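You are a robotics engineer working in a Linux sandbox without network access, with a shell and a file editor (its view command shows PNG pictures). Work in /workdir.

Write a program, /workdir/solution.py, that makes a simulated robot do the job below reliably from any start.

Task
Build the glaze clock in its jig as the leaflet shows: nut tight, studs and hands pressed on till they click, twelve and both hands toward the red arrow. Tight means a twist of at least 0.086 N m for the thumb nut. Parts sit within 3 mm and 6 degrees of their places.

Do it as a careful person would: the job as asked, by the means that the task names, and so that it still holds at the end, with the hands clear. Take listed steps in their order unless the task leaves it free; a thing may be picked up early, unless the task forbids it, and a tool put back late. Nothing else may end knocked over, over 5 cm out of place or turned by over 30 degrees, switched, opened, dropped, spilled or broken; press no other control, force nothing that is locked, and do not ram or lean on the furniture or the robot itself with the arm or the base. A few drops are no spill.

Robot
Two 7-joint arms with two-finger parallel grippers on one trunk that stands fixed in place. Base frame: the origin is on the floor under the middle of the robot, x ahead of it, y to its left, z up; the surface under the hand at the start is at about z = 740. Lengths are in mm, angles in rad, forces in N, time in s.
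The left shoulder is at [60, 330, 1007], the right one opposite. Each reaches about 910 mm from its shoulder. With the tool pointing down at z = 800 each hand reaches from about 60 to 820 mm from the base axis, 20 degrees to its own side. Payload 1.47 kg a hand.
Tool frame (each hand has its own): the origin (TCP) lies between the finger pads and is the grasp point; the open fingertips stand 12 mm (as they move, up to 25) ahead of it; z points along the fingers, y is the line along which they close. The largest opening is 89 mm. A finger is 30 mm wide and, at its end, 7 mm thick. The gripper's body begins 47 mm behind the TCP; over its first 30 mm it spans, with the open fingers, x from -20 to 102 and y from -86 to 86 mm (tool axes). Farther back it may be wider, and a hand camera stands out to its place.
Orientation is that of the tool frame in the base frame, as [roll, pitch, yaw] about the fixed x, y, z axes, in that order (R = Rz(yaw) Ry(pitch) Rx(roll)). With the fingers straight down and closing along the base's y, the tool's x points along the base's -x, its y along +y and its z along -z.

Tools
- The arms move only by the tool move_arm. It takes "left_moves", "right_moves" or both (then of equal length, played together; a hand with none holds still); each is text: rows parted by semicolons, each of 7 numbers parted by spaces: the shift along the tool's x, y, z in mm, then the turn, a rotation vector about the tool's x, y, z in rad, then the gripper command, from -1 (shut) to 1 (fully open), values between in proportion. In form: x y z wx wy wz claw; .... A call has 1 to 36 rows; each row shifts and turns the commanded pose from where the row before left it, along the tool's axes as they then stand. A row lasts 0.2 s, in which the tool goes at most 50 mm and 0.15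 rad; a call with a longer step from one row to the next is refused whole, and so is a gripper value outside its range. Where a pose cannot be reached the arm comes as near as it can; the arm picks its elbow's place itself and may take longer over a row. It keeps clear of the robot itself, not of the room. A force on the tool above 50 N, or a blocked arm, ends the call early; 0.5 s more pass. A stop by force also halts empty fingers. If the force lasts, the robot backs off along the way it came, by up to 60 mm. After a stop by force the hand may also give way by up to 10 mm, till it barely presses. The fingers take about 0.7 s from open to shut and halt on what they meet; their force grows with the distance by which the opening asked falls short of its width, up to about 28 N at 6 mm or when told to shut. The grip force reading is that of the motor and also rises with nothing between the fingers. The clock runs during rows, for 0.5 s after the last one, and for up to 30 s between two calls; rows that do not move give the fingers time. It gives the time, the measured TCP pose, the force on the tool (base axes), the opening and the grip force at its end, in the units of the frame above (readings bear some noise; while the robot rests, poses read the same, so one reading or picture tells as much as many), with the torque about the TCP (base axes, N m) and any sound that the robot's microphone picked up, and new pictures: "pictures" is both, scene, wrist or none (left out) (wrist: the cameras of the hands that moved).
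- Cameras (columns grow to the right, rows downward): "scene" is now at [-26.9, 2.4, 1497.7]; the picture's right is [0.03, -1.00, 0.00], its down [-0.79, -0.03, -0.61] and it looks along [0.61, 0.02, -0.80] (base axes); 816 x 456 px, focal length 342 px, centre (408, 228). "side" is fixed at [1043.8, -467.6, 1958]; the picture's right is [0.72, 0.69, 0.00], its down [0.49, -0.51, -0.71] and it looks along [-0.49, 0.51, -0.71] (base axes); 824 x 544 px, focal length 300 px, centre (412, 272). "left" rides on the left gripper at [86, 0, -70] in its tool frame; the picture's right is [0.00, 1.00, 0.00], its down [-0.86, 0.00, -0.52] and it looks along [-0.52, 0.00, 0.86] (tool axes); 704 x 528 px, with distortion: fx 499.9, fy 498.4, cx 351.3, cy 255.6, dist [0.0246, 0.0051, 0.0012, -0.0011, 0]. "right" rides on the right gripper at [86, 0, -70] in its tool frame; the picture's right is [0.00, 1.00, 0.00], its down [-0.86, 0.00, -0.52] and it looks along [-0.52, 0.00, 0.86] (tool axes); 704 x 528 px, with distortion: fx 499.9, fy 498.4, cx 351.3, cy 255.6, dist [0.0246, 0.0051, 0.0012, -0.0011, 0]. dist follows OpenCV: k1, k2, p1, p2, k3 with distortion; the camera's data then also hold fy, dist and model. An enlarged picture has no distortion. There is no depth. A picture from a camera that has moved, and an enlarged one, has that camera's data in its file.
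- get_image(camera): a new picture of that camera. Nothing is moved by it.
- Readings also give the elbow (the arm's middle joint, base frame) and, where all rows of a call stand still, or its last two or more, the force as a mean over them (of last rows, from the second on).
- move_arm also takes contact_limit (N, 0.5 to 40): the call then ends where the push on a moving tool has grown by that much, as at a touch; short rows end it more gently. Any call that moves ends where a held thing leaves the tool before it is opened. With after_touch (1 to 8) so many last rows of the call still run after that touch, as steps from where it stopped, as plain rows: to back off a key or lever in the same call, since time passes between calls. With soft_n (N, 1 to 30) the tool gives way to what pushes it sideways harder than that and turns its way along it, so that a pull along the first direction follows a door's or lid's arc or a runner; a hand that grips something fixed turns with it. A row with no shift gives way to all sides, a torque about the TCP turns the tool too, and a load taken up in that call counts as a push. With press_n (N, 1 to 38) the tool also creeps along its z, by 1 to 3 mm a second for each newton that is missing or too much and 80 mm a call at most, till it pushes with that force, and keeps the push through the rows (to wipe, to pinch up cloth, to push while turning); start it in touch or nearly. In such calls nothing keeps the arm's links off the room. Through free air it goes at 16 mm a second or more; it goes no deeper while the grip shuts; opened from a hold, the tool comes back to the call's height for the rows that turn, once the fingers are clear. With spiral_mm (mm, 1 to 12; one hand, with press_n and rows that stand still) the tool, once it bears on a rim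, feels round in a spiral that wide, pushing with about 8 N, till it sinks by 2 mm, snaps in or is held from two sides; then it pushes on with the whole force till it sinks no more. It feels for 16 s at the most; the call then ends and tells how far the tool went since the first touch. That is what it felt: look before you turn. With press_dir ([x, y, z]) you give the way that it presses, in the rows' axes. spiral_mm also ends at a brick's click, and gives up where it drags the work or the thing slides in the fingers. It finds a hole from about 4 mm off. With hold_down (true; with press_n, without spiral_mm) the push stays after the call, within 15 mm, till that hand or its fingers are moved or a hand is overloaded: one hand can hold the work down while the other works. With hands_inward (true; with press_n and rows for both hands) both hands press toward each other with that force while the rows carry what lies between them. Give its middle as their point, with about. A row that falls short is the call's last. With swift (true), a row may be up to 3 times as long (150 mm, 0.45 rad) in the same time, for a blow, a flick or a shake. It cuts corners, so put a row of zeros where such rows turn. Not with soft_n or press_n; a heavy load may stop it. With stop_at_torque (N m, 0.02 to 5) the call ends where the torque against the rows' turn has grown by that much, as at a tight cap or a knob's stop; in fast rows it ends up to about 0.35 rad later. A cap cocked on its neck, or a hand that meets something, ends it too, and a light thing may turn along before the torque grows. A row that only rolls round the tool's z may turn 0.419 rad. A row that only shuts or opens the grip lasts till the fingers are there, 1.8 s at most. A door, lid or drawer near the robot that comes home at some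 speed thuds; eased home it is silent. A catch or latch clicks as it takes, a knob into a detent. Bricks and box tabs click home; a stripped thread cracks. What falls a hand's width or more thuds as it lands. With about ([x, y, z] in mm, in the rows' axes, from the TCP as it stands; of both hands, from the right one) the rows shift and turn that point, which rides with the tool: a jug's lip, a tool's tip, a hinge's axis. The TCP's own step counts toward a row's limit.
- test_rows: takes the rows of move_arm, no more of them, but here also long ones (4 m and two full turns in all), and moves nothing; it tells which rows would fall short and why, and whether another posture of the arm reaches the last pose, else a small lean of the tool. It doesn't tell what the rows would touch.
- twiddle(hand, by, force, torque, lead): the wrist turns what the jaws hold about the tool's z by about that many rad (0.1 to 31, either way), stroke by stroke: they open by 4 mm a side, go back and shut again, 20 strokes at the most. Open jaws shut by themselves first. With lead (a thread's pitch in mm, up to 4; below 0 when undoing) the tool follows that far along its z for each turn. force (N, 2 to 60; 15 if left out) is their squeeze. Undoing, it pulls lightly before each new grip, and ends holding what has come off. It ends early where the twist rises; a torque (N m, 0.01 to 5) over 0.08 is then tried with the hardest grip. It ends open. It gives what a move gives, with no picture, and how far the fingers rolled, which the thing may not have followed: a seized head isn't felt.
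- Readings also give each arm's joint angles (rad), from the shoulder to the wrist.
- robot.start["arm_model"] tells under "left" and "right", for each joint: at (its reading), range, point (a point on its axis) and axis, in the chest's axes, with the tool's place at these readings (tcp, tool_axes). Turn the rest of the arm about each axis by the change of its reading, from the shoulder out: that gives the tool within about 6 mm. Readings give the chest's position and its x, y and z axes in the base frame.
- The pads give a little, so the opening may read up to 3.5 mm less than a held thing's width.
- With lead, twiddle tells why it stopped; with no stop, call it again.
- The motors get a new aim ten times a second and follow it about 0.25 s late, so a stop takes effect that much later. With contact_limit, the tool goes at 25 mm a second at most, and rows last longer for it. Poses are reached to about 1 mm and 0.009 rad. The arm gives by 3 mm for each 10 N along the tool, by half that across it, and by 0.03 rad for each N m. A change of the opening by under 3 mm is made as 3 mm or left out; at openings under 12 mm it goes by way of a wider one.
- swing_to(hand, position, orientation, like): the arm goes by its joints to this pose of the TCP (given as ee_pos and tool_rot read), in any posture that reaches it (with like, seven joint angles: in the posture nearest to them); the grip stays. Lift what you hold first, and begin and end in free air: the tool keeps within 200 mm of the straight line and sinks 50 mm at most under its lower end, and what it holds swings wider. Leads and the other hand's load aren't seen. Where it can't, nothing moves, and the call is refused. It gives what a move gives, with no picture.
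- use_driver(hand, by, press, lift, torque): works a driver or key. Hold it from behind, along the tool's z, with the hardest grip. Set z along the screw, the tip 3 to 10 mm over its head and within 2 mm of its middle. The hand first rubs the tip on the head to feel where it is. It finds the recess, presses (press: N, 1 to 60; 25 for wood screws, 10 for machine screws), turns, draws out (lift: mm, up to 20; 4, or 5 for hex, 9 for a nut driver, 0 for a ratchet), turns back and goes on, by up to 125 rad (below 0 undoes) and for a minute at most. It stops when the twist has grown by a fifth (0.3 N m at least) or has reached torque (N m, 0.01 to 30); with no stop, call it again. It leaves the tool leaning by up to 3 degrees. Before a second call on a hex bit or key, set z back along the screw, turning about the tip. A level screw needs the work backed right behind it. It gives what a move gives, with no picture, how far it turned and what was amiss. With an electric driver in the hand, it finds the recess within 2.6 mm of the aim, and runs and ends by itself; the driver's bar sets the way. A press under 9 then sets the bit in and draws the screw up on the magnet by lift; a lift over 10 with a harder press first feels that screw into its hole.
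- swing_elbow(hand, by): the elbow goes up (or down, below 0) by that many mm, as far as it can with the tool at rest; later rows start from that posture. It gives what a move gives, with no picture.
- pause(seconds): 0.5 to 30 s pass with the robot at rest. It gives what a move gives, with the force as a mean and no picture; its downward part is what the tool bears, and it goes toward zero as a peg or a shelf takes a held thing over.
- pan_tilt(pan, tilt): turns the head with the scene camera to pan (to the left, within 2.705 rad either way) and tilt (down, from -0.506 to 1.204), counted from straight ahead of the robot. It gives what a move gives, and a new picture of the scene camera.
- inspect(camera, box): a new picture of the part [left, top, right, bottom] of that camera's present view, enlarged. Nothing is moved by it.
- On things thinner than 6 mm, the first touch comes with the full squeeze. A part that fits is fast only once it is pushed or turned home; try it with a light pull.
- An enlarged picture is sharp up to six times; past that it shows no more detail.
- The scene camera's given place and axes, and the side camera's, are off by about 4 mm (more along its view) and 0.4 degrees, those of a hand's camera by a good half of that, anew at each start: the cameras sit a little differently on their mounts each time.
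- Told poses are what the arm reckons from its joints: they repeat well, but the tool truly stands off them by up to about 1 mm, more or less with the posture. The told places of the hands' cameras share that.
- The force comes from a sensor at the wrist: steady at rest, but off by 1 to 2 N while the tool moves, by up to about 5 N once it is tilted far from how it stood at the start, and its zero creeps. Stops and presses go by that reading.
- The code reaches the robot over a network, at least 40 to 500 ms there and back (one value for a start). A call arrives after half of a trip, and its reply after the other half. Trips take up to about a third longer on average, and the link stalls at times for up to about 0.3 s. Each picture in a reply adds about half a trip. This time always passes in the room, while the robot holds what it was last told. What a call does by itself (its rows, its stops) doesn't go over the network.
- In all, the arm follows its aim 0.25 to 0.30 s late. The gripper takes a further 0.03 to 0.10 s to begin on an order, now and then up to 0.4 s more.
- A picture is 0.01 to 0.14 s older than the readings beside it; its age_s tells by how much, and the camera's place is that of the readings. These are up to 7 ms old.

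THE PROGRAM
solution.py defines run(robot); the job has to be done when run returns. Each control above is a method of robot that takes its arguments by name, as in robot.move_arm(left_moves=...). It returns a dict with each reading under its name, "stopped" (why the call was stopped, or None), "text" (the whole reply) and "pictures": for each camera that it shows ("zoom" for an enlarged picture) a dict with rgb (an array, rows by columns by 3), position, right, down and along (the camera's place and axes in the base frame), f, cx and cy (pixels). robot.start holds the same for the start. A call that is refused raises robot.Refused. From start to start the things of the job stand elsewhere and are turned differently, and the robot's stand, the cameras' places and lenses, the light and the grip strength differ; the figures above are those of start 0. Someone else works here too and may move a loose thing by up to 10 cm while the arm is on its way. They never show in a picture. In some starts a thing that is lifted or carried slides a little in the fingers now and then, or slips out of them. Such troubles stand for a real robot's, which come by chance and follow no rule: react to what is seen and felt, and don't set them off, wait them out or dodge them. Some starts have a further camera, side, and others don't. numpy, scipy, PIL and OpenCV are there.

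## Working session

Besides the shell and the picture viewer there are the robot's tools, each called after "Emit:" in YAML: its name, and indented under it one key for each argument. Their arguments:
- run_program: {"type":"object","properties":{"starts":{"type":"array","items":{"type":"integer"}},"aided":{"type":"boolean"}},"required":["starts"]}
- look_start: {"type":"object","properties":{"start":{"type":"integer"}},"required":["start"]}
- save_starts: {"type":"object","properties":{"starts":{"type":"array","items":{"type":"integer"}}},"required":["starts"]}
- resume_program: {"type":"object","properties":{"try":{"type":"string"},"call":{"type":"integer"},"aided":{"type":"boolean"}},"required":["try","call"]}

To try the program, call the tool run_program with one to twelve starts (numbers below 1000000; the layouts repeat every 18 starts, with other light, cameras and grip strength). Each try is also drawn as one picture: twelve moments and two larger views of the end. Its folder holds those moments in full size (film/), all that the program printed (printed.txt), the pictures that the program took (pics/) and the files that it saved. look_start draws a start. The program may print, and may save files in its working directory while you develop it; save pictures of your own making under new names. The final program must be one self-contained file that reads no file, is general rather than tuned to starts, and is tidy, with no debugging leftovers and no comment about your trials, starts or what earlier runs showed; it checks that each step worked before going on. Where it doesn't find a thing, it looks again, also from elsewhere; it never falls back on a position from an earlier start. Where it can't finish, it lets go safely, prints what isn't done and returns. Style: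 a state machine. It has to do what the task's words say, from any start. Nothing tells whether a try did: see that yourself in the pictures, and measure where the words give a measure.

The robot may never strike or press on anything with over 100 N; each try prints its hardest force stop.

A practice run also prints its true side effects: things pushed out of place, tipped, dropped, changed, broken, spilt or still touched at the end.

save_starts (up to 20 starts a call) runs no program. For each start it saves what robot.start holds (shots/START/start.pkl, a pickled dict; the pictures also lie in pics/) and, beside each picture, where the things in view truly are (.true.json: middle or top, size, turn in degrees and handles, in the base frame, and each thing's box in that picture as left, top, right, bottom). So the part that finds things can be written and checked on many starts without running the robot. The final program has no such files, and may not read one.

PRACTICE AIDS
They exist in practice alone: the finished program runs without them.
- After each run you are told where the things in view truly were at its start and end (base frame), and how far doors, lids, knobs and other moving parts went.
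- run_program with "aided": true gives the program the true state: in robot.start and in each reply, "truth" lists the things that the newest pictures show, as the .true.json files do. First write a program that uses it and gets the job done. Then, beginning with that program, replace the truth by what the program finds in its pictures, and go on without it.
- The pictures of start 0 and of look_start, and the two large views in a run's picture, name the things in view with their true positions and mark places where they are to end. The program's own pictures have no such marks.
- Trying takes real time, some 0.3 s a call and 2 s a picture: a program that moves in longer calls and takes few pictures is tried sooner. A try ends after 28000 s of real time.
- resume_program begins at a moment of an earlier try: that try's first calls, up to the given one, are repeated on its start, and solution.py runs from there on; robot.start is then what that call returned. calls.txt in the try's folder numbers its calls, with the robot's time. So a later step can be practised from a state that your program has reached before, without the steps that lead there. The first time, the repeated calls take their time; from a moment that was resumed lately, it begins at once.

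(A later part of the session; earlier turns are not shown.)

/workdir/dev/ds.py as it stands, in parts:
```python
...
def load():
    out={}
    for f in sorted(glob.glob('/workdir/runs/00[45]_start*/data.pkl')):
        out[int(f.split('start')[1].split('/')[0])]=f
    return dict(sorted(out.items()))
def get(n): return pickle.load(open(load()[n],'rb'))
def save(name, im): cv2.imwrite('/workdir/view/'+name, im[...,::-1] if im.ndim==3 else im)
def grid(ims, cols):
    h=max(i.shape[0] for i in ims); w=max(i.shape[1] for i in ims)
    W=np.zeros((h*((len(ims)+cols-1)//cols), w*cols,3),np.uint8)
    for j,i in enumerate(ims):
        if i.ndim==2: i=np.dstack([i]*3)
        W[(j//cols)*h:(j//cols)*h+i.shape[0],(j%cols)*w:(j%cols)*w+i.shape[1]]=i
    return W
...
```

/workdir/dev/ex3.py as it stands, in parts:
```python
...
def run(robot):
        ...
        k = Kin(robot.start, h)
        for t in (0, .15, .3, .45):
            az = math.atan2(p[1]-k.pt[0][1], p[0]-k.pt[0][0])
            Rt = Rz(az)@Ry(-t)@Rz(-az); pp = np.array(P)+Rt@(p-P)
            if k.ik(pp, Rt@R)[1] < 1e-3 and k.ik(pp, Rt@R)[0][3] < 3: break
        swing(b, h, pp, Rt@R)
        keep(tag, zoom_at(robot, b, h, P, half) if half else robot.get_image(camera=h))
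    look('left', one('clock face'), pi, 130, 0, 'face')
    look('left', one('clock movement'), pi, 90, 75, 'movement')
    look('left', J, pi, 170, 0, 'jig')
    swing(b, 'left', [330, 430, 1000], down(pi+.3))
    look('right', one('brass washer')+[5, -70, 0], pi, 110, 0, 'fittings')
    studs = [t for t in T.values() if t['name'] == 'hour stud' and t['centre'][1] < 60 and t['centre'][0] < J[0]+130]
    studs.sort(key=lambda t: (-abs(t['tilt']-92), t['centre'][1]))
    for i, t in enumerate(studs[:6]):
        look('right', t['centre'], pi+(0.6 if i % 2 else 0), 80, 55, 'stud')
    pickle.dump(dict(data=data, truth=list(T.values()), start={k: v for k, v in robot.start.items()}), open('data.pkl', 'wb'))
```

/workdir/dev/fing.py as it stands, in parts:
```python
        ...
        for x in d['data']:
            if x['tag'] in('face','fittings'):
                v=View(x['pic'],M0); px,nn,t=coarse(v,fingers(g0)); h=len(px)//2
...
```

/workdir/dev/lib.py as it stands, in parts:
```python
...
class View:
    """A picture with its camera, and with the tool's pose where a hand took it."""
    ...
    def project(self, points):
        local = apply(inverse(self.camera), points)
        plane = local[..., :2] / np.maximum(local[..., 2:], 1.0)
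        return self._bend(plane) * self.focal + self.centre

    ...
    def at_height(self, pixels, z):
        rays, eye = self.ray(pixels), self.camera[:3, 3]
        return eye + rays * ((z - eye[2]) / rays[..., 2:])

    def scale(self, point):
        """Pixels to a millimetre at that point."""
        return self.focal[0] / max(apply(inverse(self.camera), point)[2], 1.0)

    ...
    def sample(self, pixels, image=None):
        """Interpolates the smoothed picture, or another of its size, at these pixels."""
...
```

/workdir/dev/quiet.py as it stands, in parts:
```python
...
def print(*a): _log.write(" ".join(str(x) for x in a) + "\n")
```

View /workdir/view/a.png

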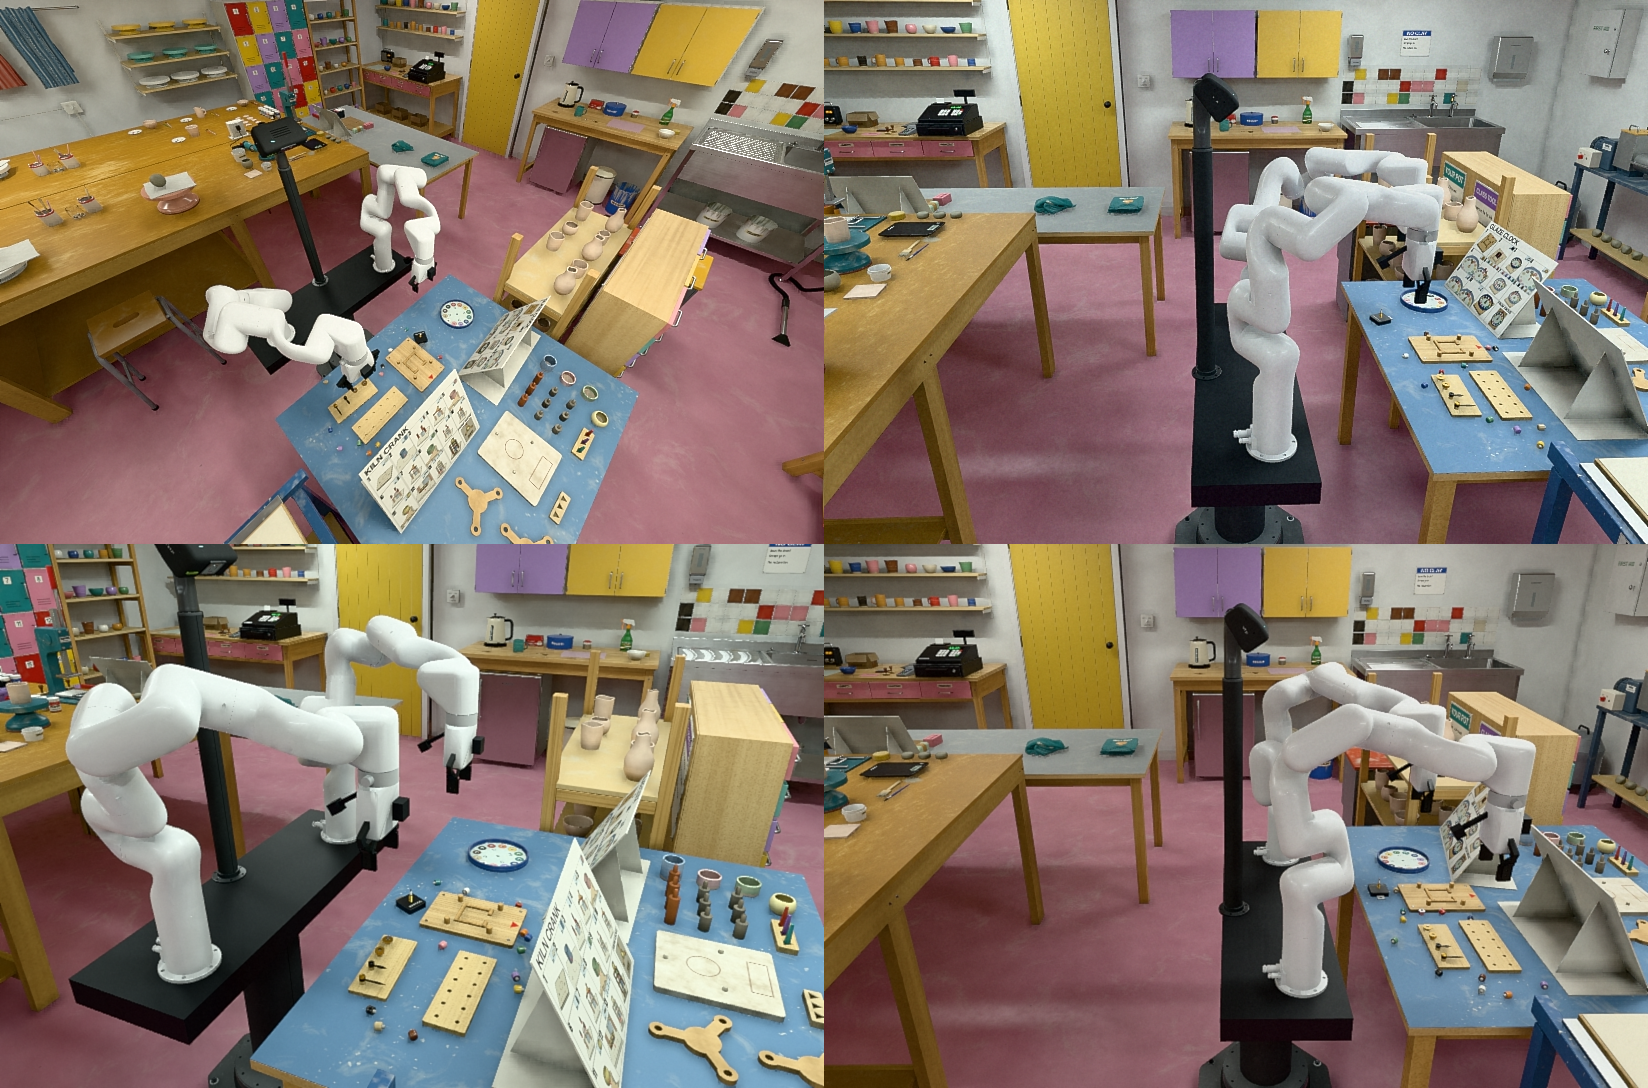

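```bash
cd /workdir/dev; python - <<'E'
import ds, lib, numpy as np, cv2, json
def sp(n,c):
    p=json.load(open(f'/workdir/shots/{n}/pics/000_{c}.json')); p['rgb']=cv2.imread(f'/workdir/shots/{n}/pics/000_{c}.png')[...,::-1].copy(); return lib.View(p)
v=sp(11,'side')
# base plate near corners, top near corner
print('base', v.at_height(np.array([[1518-824,994-544],[1501-824,903-544],[1648-824,996-544]],float),742))
for z in (960,980,1006): print(z, v.at_height(np.array([[1539-824,824-544],[1600-824,879-544]],float),z))
# rectified mosaics of the scene pictures
ims=[]
for n in (18,19,22,24,27,28):
    d=ds.get(n); p=[x for x in d['data'] if x['tag']=='scene'][0]['pic']; v=lib.View(p)
    U,W=np.meshgrid(np.arange(750,-750,-2.5),np.arange(1150,100,-2.5)); P=np.dstack([W,U,0*U+740])
    ims.append(v.sample(v.project(P),v.rgb))
ds.save('a.png',ds.grid(ims,3))
E
```

```text
base [[ 564.26327765 -385.26916699  742.        ]
 [ 689.27347488   22.33074243  742.        ]
 [ 863.86301646 -394.2019445   742.        ]]
960 [[ 797.73685257  104.98568323  960.        ]
 [ 793.13470109 -227.95179387  960.        ]]
980 [[ 772.94652339   59.67349146  980.        ]
 [ 768.47111802 -264.0946803   980.        ]]
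1006 [[ 7.40719095e+02  7.67642153e-01  1.00600000e+03]
 [ 7.36408460e+02 -3.11080433e+02  1.00600000e+03]]
```

View /workdir/view/a.png

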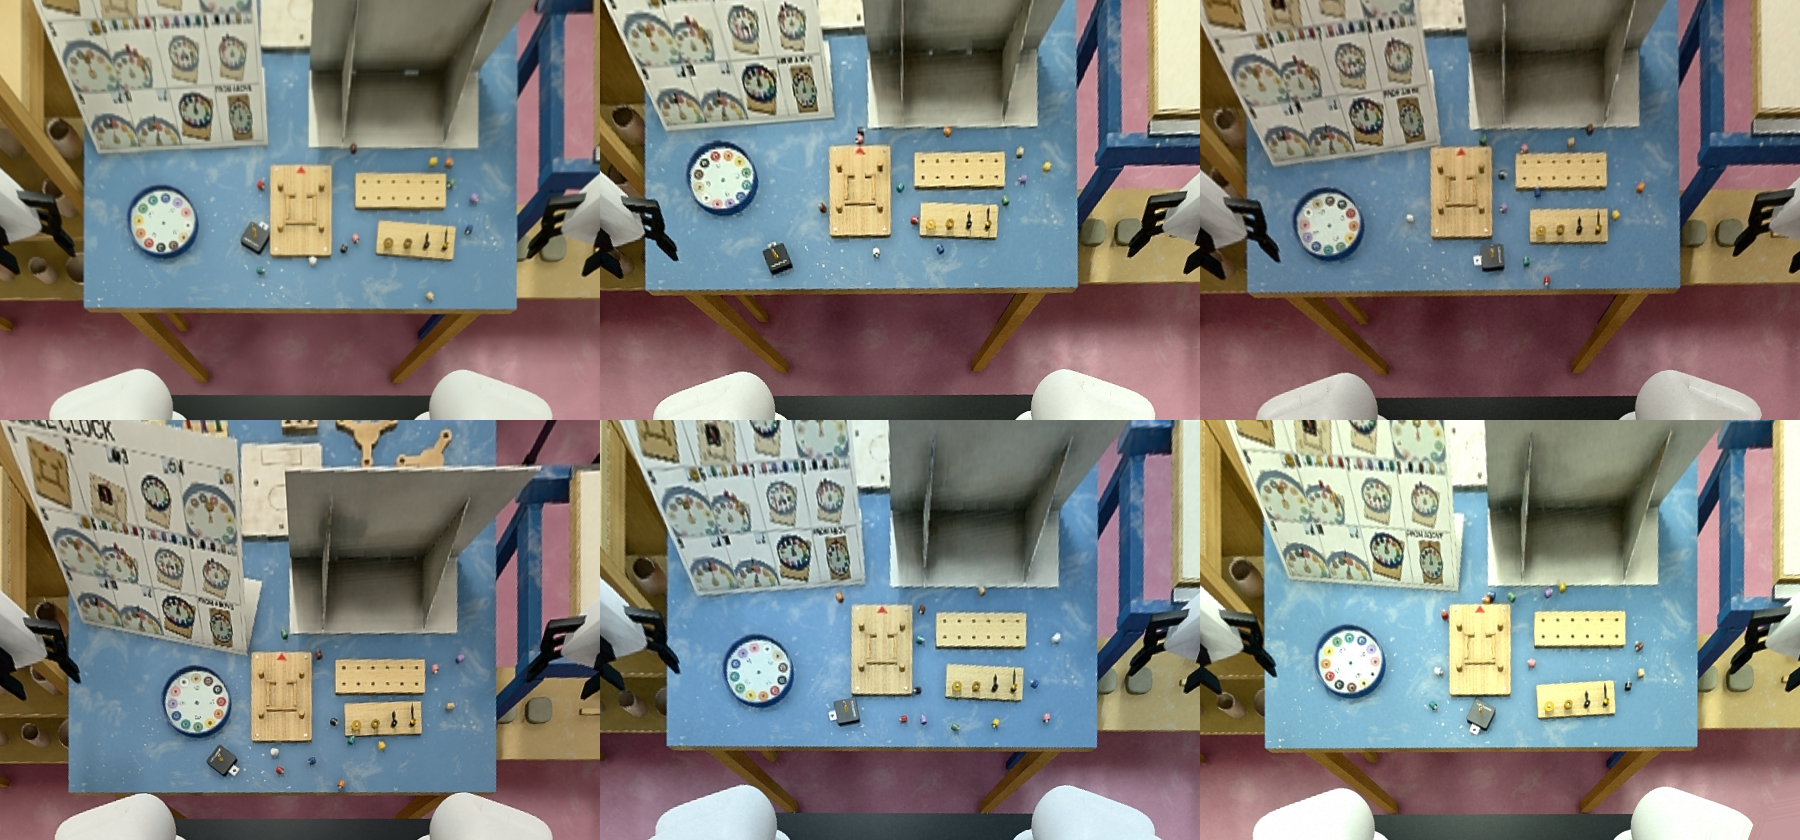

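```bash
cd /workdir
cd dev; cat > colstat.py <<'E'
import ds, lib, numpy as np, cv2, pickle
rows=[]; tiles=[]
for n in ds.load():
    d=ds.get(n)
    def tr(x): t=x['truth']; return t['things'] if isinstance(t,dict) else t
    sc=[x for x in d['data'] if x['tag']=='scene'][0]
    S=[t for t in tr(sc) if t['name']=='hour stud']
    print(n,len(S), [int(t['tilt']) for t in S if abs(t['tilt']-92)>3])
    if len(S)!=12: continue
    row=[]
    for k,t in enumerate(S):
        best=None
        for x in d['data']:
            if x['tag']!='scenezoom': continue
            v=lib.View(x['pic']); p=v.project(np.array(t['centre']))
            m=min(p.min(),(v.size-p).min())
            if best is None or m>best[0]: best=(m,v,p)
        m,v,p=best; s=v.scale(np.array(t['centre']))
        g=np.stack(np.meshgrid(*[np.arange(-25,25,.5)]*2),-1)*s+p
        row.append(v.sample(g,v.rgb))
    tiles+=row
ds.save('a.png',ds.grid(tiles,12))
E
python colstat.py
```

```text
18 12 []
19 9 [143]
20 12 [122]
21 12 []
22 12 [114]
24 12 [45]
25 12 [166, 109]
26 12 [180]
27 12 []
28 12 [166]
29 12 [113, 180]
30 12 [180]
31 12 [180, 180]
32 12 [143, 108]
33 12 []
34 12 [114, 166]
```

View /workdir/view/a.png

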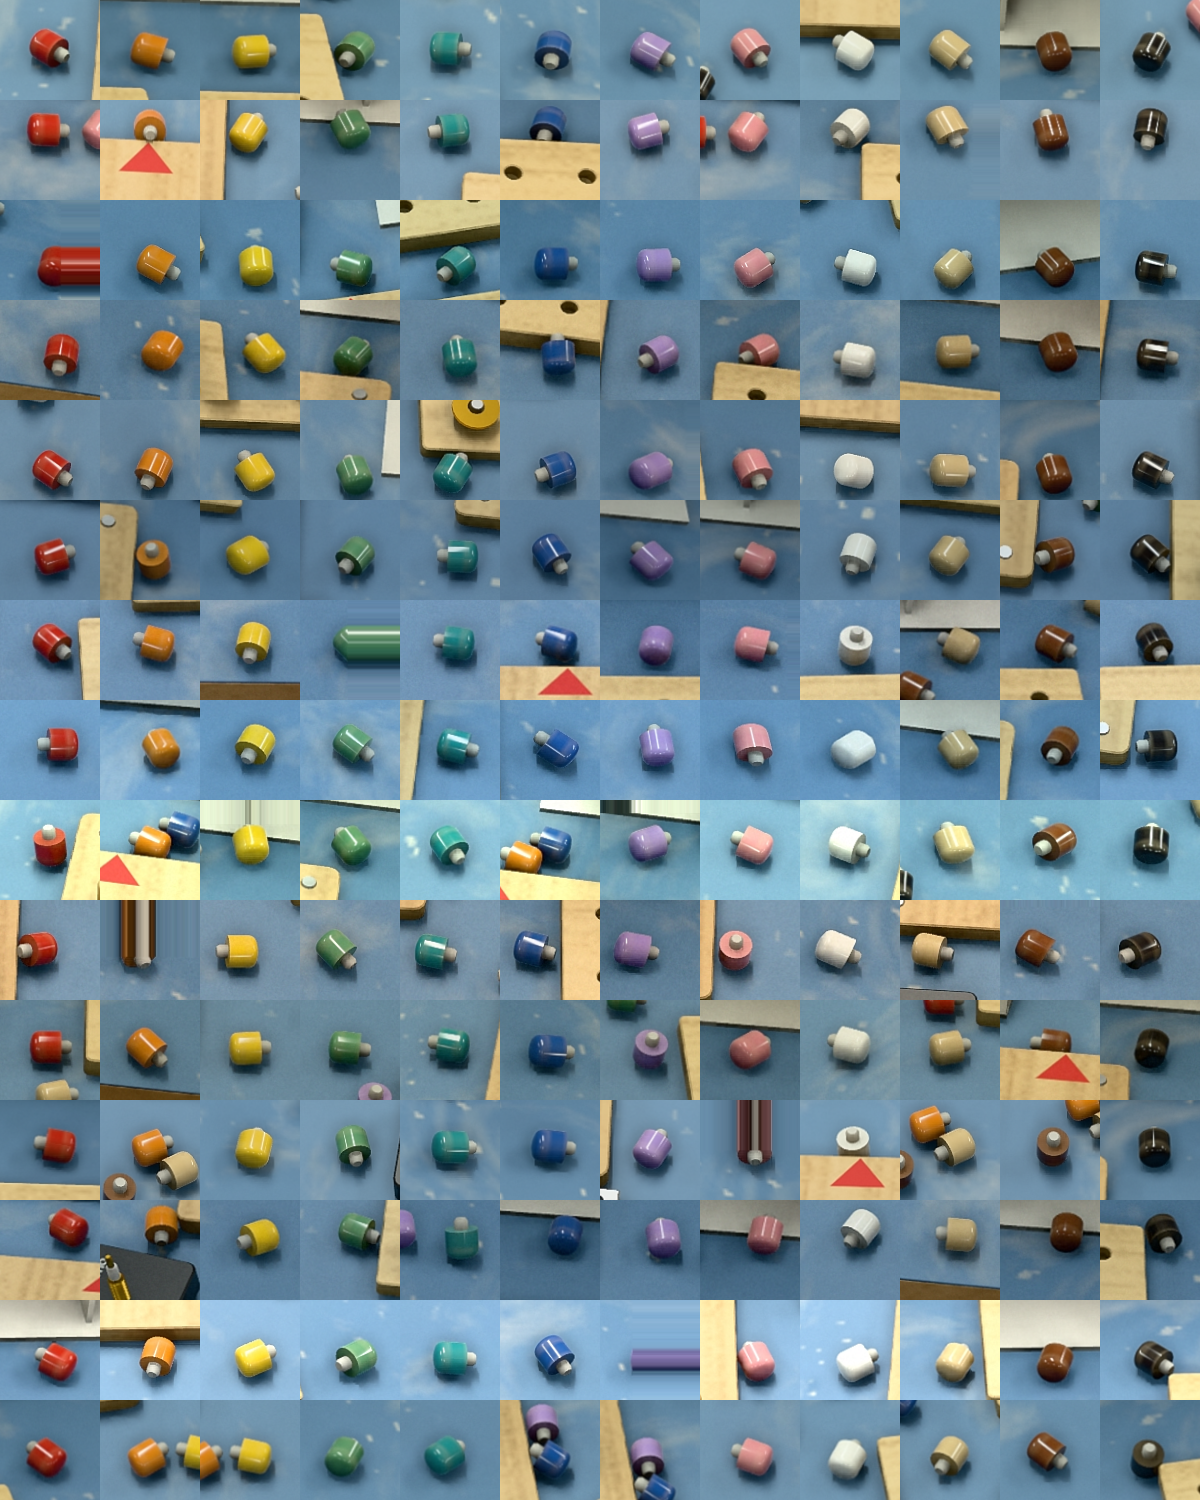

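```bash
cd /workdir/dev; cat > colstat.py <<'E'
import ds, lib, numpy as np, cv2, pickle
np.set_printoptions(precision=2,suppress=True,linewidth=150)
def feat(rgb):
    L=np.log(np.asarray(rgb,np.float32)+12)
    return np.stack([L.mean(-1), L[...,0]-L[...,2], L[...,1]-(L[...,0]+L[...,2])/2],-1)
def table(v):
    f=feat(v.smooth[::4,::4]).reshape(-1,3); f=f[(f[:,1]<-.15)&(f[:,1]>-.9)&(f[:,0]>4.2)]
    return np.median(f,0)
out={k:[] for k in range(12)}; med={k:[] for k in range(12)}; wr={k:[] for k in range(12)}; wood=[]
for n in ds.load():
    d=ds.get(n)
    def tr(x): t=x['truth']; return t['things'] if isinstance(t,dict) else t
    sc=[x for x in d['data'] if x['tag']=='scene'][0]
    S=[t for t in tr(sc) if t['name']=='hour stud']
    if len(S)!=12: continue
    Z=[lib.View(x['pic']) for x in d['data'] if x['tag']=='scenezoom']
    W=[lib.View(x['pic']) for x in d['data'] if x['tag'] in ('stud','jig','fittings','movement')]
    print(n, 'scene',np.median([table(v) for v in Z],0), 'left',table(W[1]), 'right',table(W[-1]), 'spread', np.std([table(v) for v in Z],0))
    for k,t in enumerate(S):
        for grp,dst in ((Z,med),(W,wr)):
          for v in grp:
            c=np.array(t['centre']); p=v.project(c); s=v.scale(c)
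            if min(p.min(),(v.size-p).min())<25*s: continue
            g=np.stack(np.meshgrid(*[np.arange(-16,16.1,.5)]*2),-1)
            f=feat(v.sample(g*s+p))-table(v)
            # centre: most uniform non-table disc
            dist=np.minimum(np.linalg.norm(f*[.5,1,1.5],axis=-1),.35); K=(np.hypot(*np.meshgrid(*[np.arange(-13,14)]*2))<13).astype(np.float32)
            sm=cv2.filter2D(dist.astype(np.float32),-1,K/K.sum())-np.hypot(g[...,0],g[...,1])*.004
            sm[np.hypot(g[...,0],g[...,1])>(7 if grp is Z else 4)]=-9
            i,j=np.unravel_index(sm.argmax(),sm.shape); m=np.hypot(g[...,0]-g[i,j,0],g[...,1]-g[i,j,1])<5.5
            dst[k].append(np.median(f[m],0)); out[k].append(f[m]-np.median(f[m],0))
for k in range(12):
    a=np.array(med[k]); b=np.array(wr[k]); mad=lambda x: 1.48*np.median(np.abs(x-np.median(x,0)),0)
    print(k,len(a),np.median(a,0),mad(a),'|',len(b),np.median(b,0),mad(b),'within',mad(np.concatenate(out[k])))
import matplotlib; matplotlib.use('Agg'); import matplotlib.pyplot as plt
cols='red orange gold green teal blue purple pink silver tan brown black'.split()
fig,ax=plt.subplots(1,2,figsize=(16,8))
for k in range(12):
    for dat,mk in ((med,'o'),(wr,'x')):
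        a=np.array(dat[k]); ax[0].scatter(a[:,1],a[:,2],c=cols[k],marker=mk); ax[1].scatter(a[:,1],a[:,0],c=cols[k],marker=mk)
plt.tight_layout(); plt.savefig('/workdir/view/a.png')
E
python colstat.py
```

```text
18 scene [ 5.05 -0.39  0.07] left [ 4.96 -0.48  0.07] right [ 4.86 -0.59  0.03] spread [0.05 0.02 0.  ]
20 scene [ 5.04 -0.38  0.05] left [ 4.98 -0.39  0.05] right [ 4.98 -0.43  0.1 ] spread [0.04 0.02 0.  ]
21 scene [ 4.94 -0.52  0.07] left [ 4.99 -0.53  0.07] right [ 4.66 -0.61  0.1 ] spread [0.05 0.02 0.  ]
22 scene [ 4.92 -0.4   0.05] left [ 4.93 -0.48  0.07] right [ 4.75 -0.49  0.07] spread [0.05 0.02 0.  ]
24 scene [ 4.95 -0.41  0.05] left [ 4.85 -0.55  0.06] right [ 5.   -0.45  0.04] spread [0.06 0.02 0.  ]
25 scene [ 4.87 -0.49  0.05] left [ 4.96 -0.44  0.05] right [ 4.77 -0.53  0.07] spread [0.04 0.02 0.  ]
26 scene [ 5.03 -0.47  0.04] left [ 5.01 -0.58  0.05] right [ 4.89 -0.63  0.06] spread [0.04 0.02 0.  ]
27 scene [ 5.08 -0.55  0.06] left [ 5.12 -0.55  0.06] right [ 4.88 -0.6   0.08] spread [0.05 0.02 0.  ]
28 scene [ 5.24 -0.42  0.1 ] left [ 5.11 -0.52  0.07] right [ 4.98 -0.53  0.07] spread [0.03 0.02 0.  ]
29 scene [ 5.02 -0.35  0.04] left [ 4.93 -0.46  0.06] right [ 4.89 -0.49  0.06] spread [0.05 0.02 0.  ]
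30 scene [ 4.96 -0.36  0.06] left [ 4.92 -0.39  0.06] right [ 4.67 -0.4   0.09] spread [0.04 0.02 0.  ]
31 scene [ 5.02 -0.42  0.05] left [ 4.95 -0.4   0.06] right [ 4.8  -0.49  0.07] spread [0.05 0.02 0.  ]
32 scene [ 4.92 -0.46  0.05] left [ 4.89 -0.53  0.06] right [ 4.87 -0.53  0.05] spread [0.05 0.02 0.  ]
33 scene [ 5.28 -0.41  0.04] left [ 5.13 -0.45  0.04] right [ 4.84 -0.59  0.04] spread [0.05 0.02 0.  ]
34 scene [ 5.02 -0.43  0.06] left [ 4.91 -0.47  0.05] right [ 4.93 -0.43  0.06] spread [0.06 0.02 0.  ]
0 15 [-0.88  1.57 -0.34] [0.26 0.32 0.07] | 12 [-0.5   1.93 -0.32] [0.21 0.21 0.09] within [0.3  0.48 0.12]
1 13 [-0.4   1.72  0.18] [0.25 0.32 0.1 ] | 17 [-0.28  1.97  0.24] [0.2  0.25 0.13] within [0.18 0.4  0.15]
2 17 [-0.11  1.75  0.46] [0.2  0.13 0.05] | 20 [-0.06  1.92  0.51] [0.12 0.26 0.12] within [0.16 0.35 0.16]
3 15 [-0.31  0.4   0.28] [0.26 0.04 0.07] | 12 [-0.11  0.45  0.28] [0.07 0.02 0.01] within [0.17 0.07 0.07]
4 15 [-0.45 -0.41  0.37] [0.21 0.17 0.09] | 18 [-0.24 -0.19  0.33] [0.1  0.18 0.05] within [0.24 0.34 0.14]
5 18 [-0.74 -0.49  0.01] [0.38 0.28 0.05] | 13 [-0.39 -0.41 -0.03] [0.17 0.12 0.03] within [0.26 0.39 0.08]
6 17 [ 0.01  0.31 -0.25] [0.2  0.02 0.03] | 14 [ 0.21  0.37 -0.26] [0.11 0.03 0.02] within [0.17 0.04 0.04]
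7 17 [ 0.04  0.77 -0.22] [0.22 0.05 0.03] | 15 [ 0.24  0.86 -0.22] [0.07 0.03 0.02] within [0.12 0.04 0.03]
8 16 [ 0.34  0.47 -0.01] [0.21 0.04 0.  ] | 12 [ 0.42  0.54 -0.02] [0.23 0.03 0.  ] within [0.09 0.01 0.  ]
9 17 [0.12 0.85 0.05] [0.2  0.03 0.01] | 18 [0.22 0.9  0.05] [0.1  0.04 0.  ] within [0.12 0.04 0.01]
10 16 [-0.68  1.13 -0.01] [0.25 0.31 0.02] | 12 [-0.6   1.39  0.03] [0.16 0.28 0.03] within [0.27 0.35 0.05]
11 19 [-0.9   0.63  0.01] [0.29 0.08 0.02] | 16 [-1.    0.79  0.01] [0.21 0.16 0.03] within [0.47 0.16 0.03]Traceback (most recent call last):
  File "/workdir/dev/colstat.py", line 35, in <module>
    import matplotlib; matplotlib.use('Agg'); import matplotlib.pyplot as plt
    ^^^^^^^^^^^^^^^^^
ModuleNotFoundError: No module named 'matplotlib'
```

```bash
cd /workdir/dev; python - <<'E'
import re
s=open('colstat.py').read()
s=s[:s.index('import matplotlib')]
s=s.replace("f=feat(v.sample(g*s+p))-table(v)","rgb=v.sample(g*s+p); f=feat(rgb)-table(v)")
s=s.replace("dst[k].append(np.median(f[m],0)); out[k].append(f[m]-np.median(f[m],0))","h=hsv(rgb[m]*REF/tablergb(v)); dst[k].append(np.median(h,0)); out[k].append(h-np.median(h,0))")
s=s.replace("out={k","""REF=np.array([.36,.50,.61])
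def tablergb(v):
    p=v.smooth[::4,::4].reshape(-1,3); f=feat(p); return np.median(p[(f[:,1]<-.15)&(f[:,1]>-.9)&(f[:,0]>4.2)],0)
def hsv(c):
    h=cv2.cvtColor(c[None].astype(np.float32),cv2.COLOR_RGB2HSV)[0]; h[:,0]=(h[:,0]+60)%360-60; h[:,2]=np.log(h[:,2]+.03); return h
out={k""")
s=s.replace("    print(n, 'scene'","    #print(n, 'scene'")
s=s.replace("print(k,len(a)","print(k,'range',np.percentile(np.r_[a,b],3,axis=0),np.percentile(np.r_[a,b],97,axis=0)); print(k,len(a)")
open('colstat.py','w').write(s)
E
python colstat.py
```

```text
0 range [ 5.79  0.5  -1.2 ] [57.96  0.91 -0.25]
0 15 [ 8.94  0.75 -0.82] [2.09 0.07 0.43] | 12 [10.78  0.83 -0.36] [2.18 0.07 0.16] within [2.93 0.13 0.19]
1 range [27.21  0.41 -2.46] [193.21   0.89  -0.11]
1 13 [34.11  0.76 -0.42] [2.27 0.09 0.16] | 17 [33.53  0.82 -0.19] [1.36 0.05 0.1 ] within [1.38 0.1  0.08]
2 range [46.77  0.52 -1.13] [59.9   0.86  0.  ]
2 17 [51.3   0.77 -0.33] [2.21 0.03 0.18] | 20 [49.04  0.8  -0.15] [1.3  0.08 0.15] within [0.87 0.09 0.09]
3 range [100.05   0.3   -1.25] [154.89   0.63  -0.44]
3 15 [134.08   0.34  -0.77] [5.42 0.05 0.25] | 12 [125.33   0.32  -0.54] [3.45 0.01 0.04] within [8.27 0.07 0.15]
4 range [161.91   0.36  -1.17] [181.83   0.75  -0.51]
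4 15 [180.46   0.65  -0.86] [1.49 0.1  0.26] | 18 [176.1    0.56  -0.62] [3.15 0.07 0.11] within [3.37 0.16 0.16]
5 range [45.34  0.35 -1.45] [217.35   0.89  -0.27]
5 18 [213.67   0.69  -0.98] [1.44 0.1  0.35] | 13 [215.07   0.66  -0.53] [1.72 0.05 0.07] within [2.96 0.17 0.18]
6 range [253.13   0.21  -0.94] [283.43   0.4   -0.23]
6 17 [260.29   0.27  -0.48] [6.27 0.02 0.2 ] | 14 [267.65   0.26  -0.33] [5.18 0.02 0.11] within [3.74 0.04 0.17]
7 range [-6.45  0.16 -0.79] [ 6.55  0.4  -0.03]
7 17 [-2.24  0.28 -0.44] [3.6  0.05 0.19] | 15 [ 1.57  0.33 -0.15] [3.63 0.03 0.16] within [3.31 0.03 0.13]
8 range [46.89  0.04 -1.07] [198.97   0.26  -0.06]
8 16 [139.37   0.06  -0.3 ] [41.33  0.02  0.22] | 12 [69.61  0.07 -0.23] [23.29  0.03  0.25] within [9.57 0.01 0.08]
9 range [38.9   0.24 -0.87] [61.14  0.41 -0.17]
9 17 [46.54  0.33 -0.4 ] [2.81 0.04 0.18] | 18 [43.24  0.36 -0.27] [1.48 0.02 0.09] within [1.08 0.03 0.11]
10 range [24.77  0.25 -2.26] [78.41  0.79 -0.55]
10 16 [29.04  0.57 -0.98] [2.45 0.13 0.18] | 12 [29.03  0.66 -0.8 ] [2.6  0.12 0.16] within [3.07 0.17 0.19]
11 range [37.74  0.12 -2.03] [188.83   0.49  -1.11]
11 19 [54.6   0.21 -1.51] [10.45  0.11  0.35] | 16 [42.23  0.35 -1.55] [6.28 0.14 0.26] within [13.21  0.13  0.44]
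```

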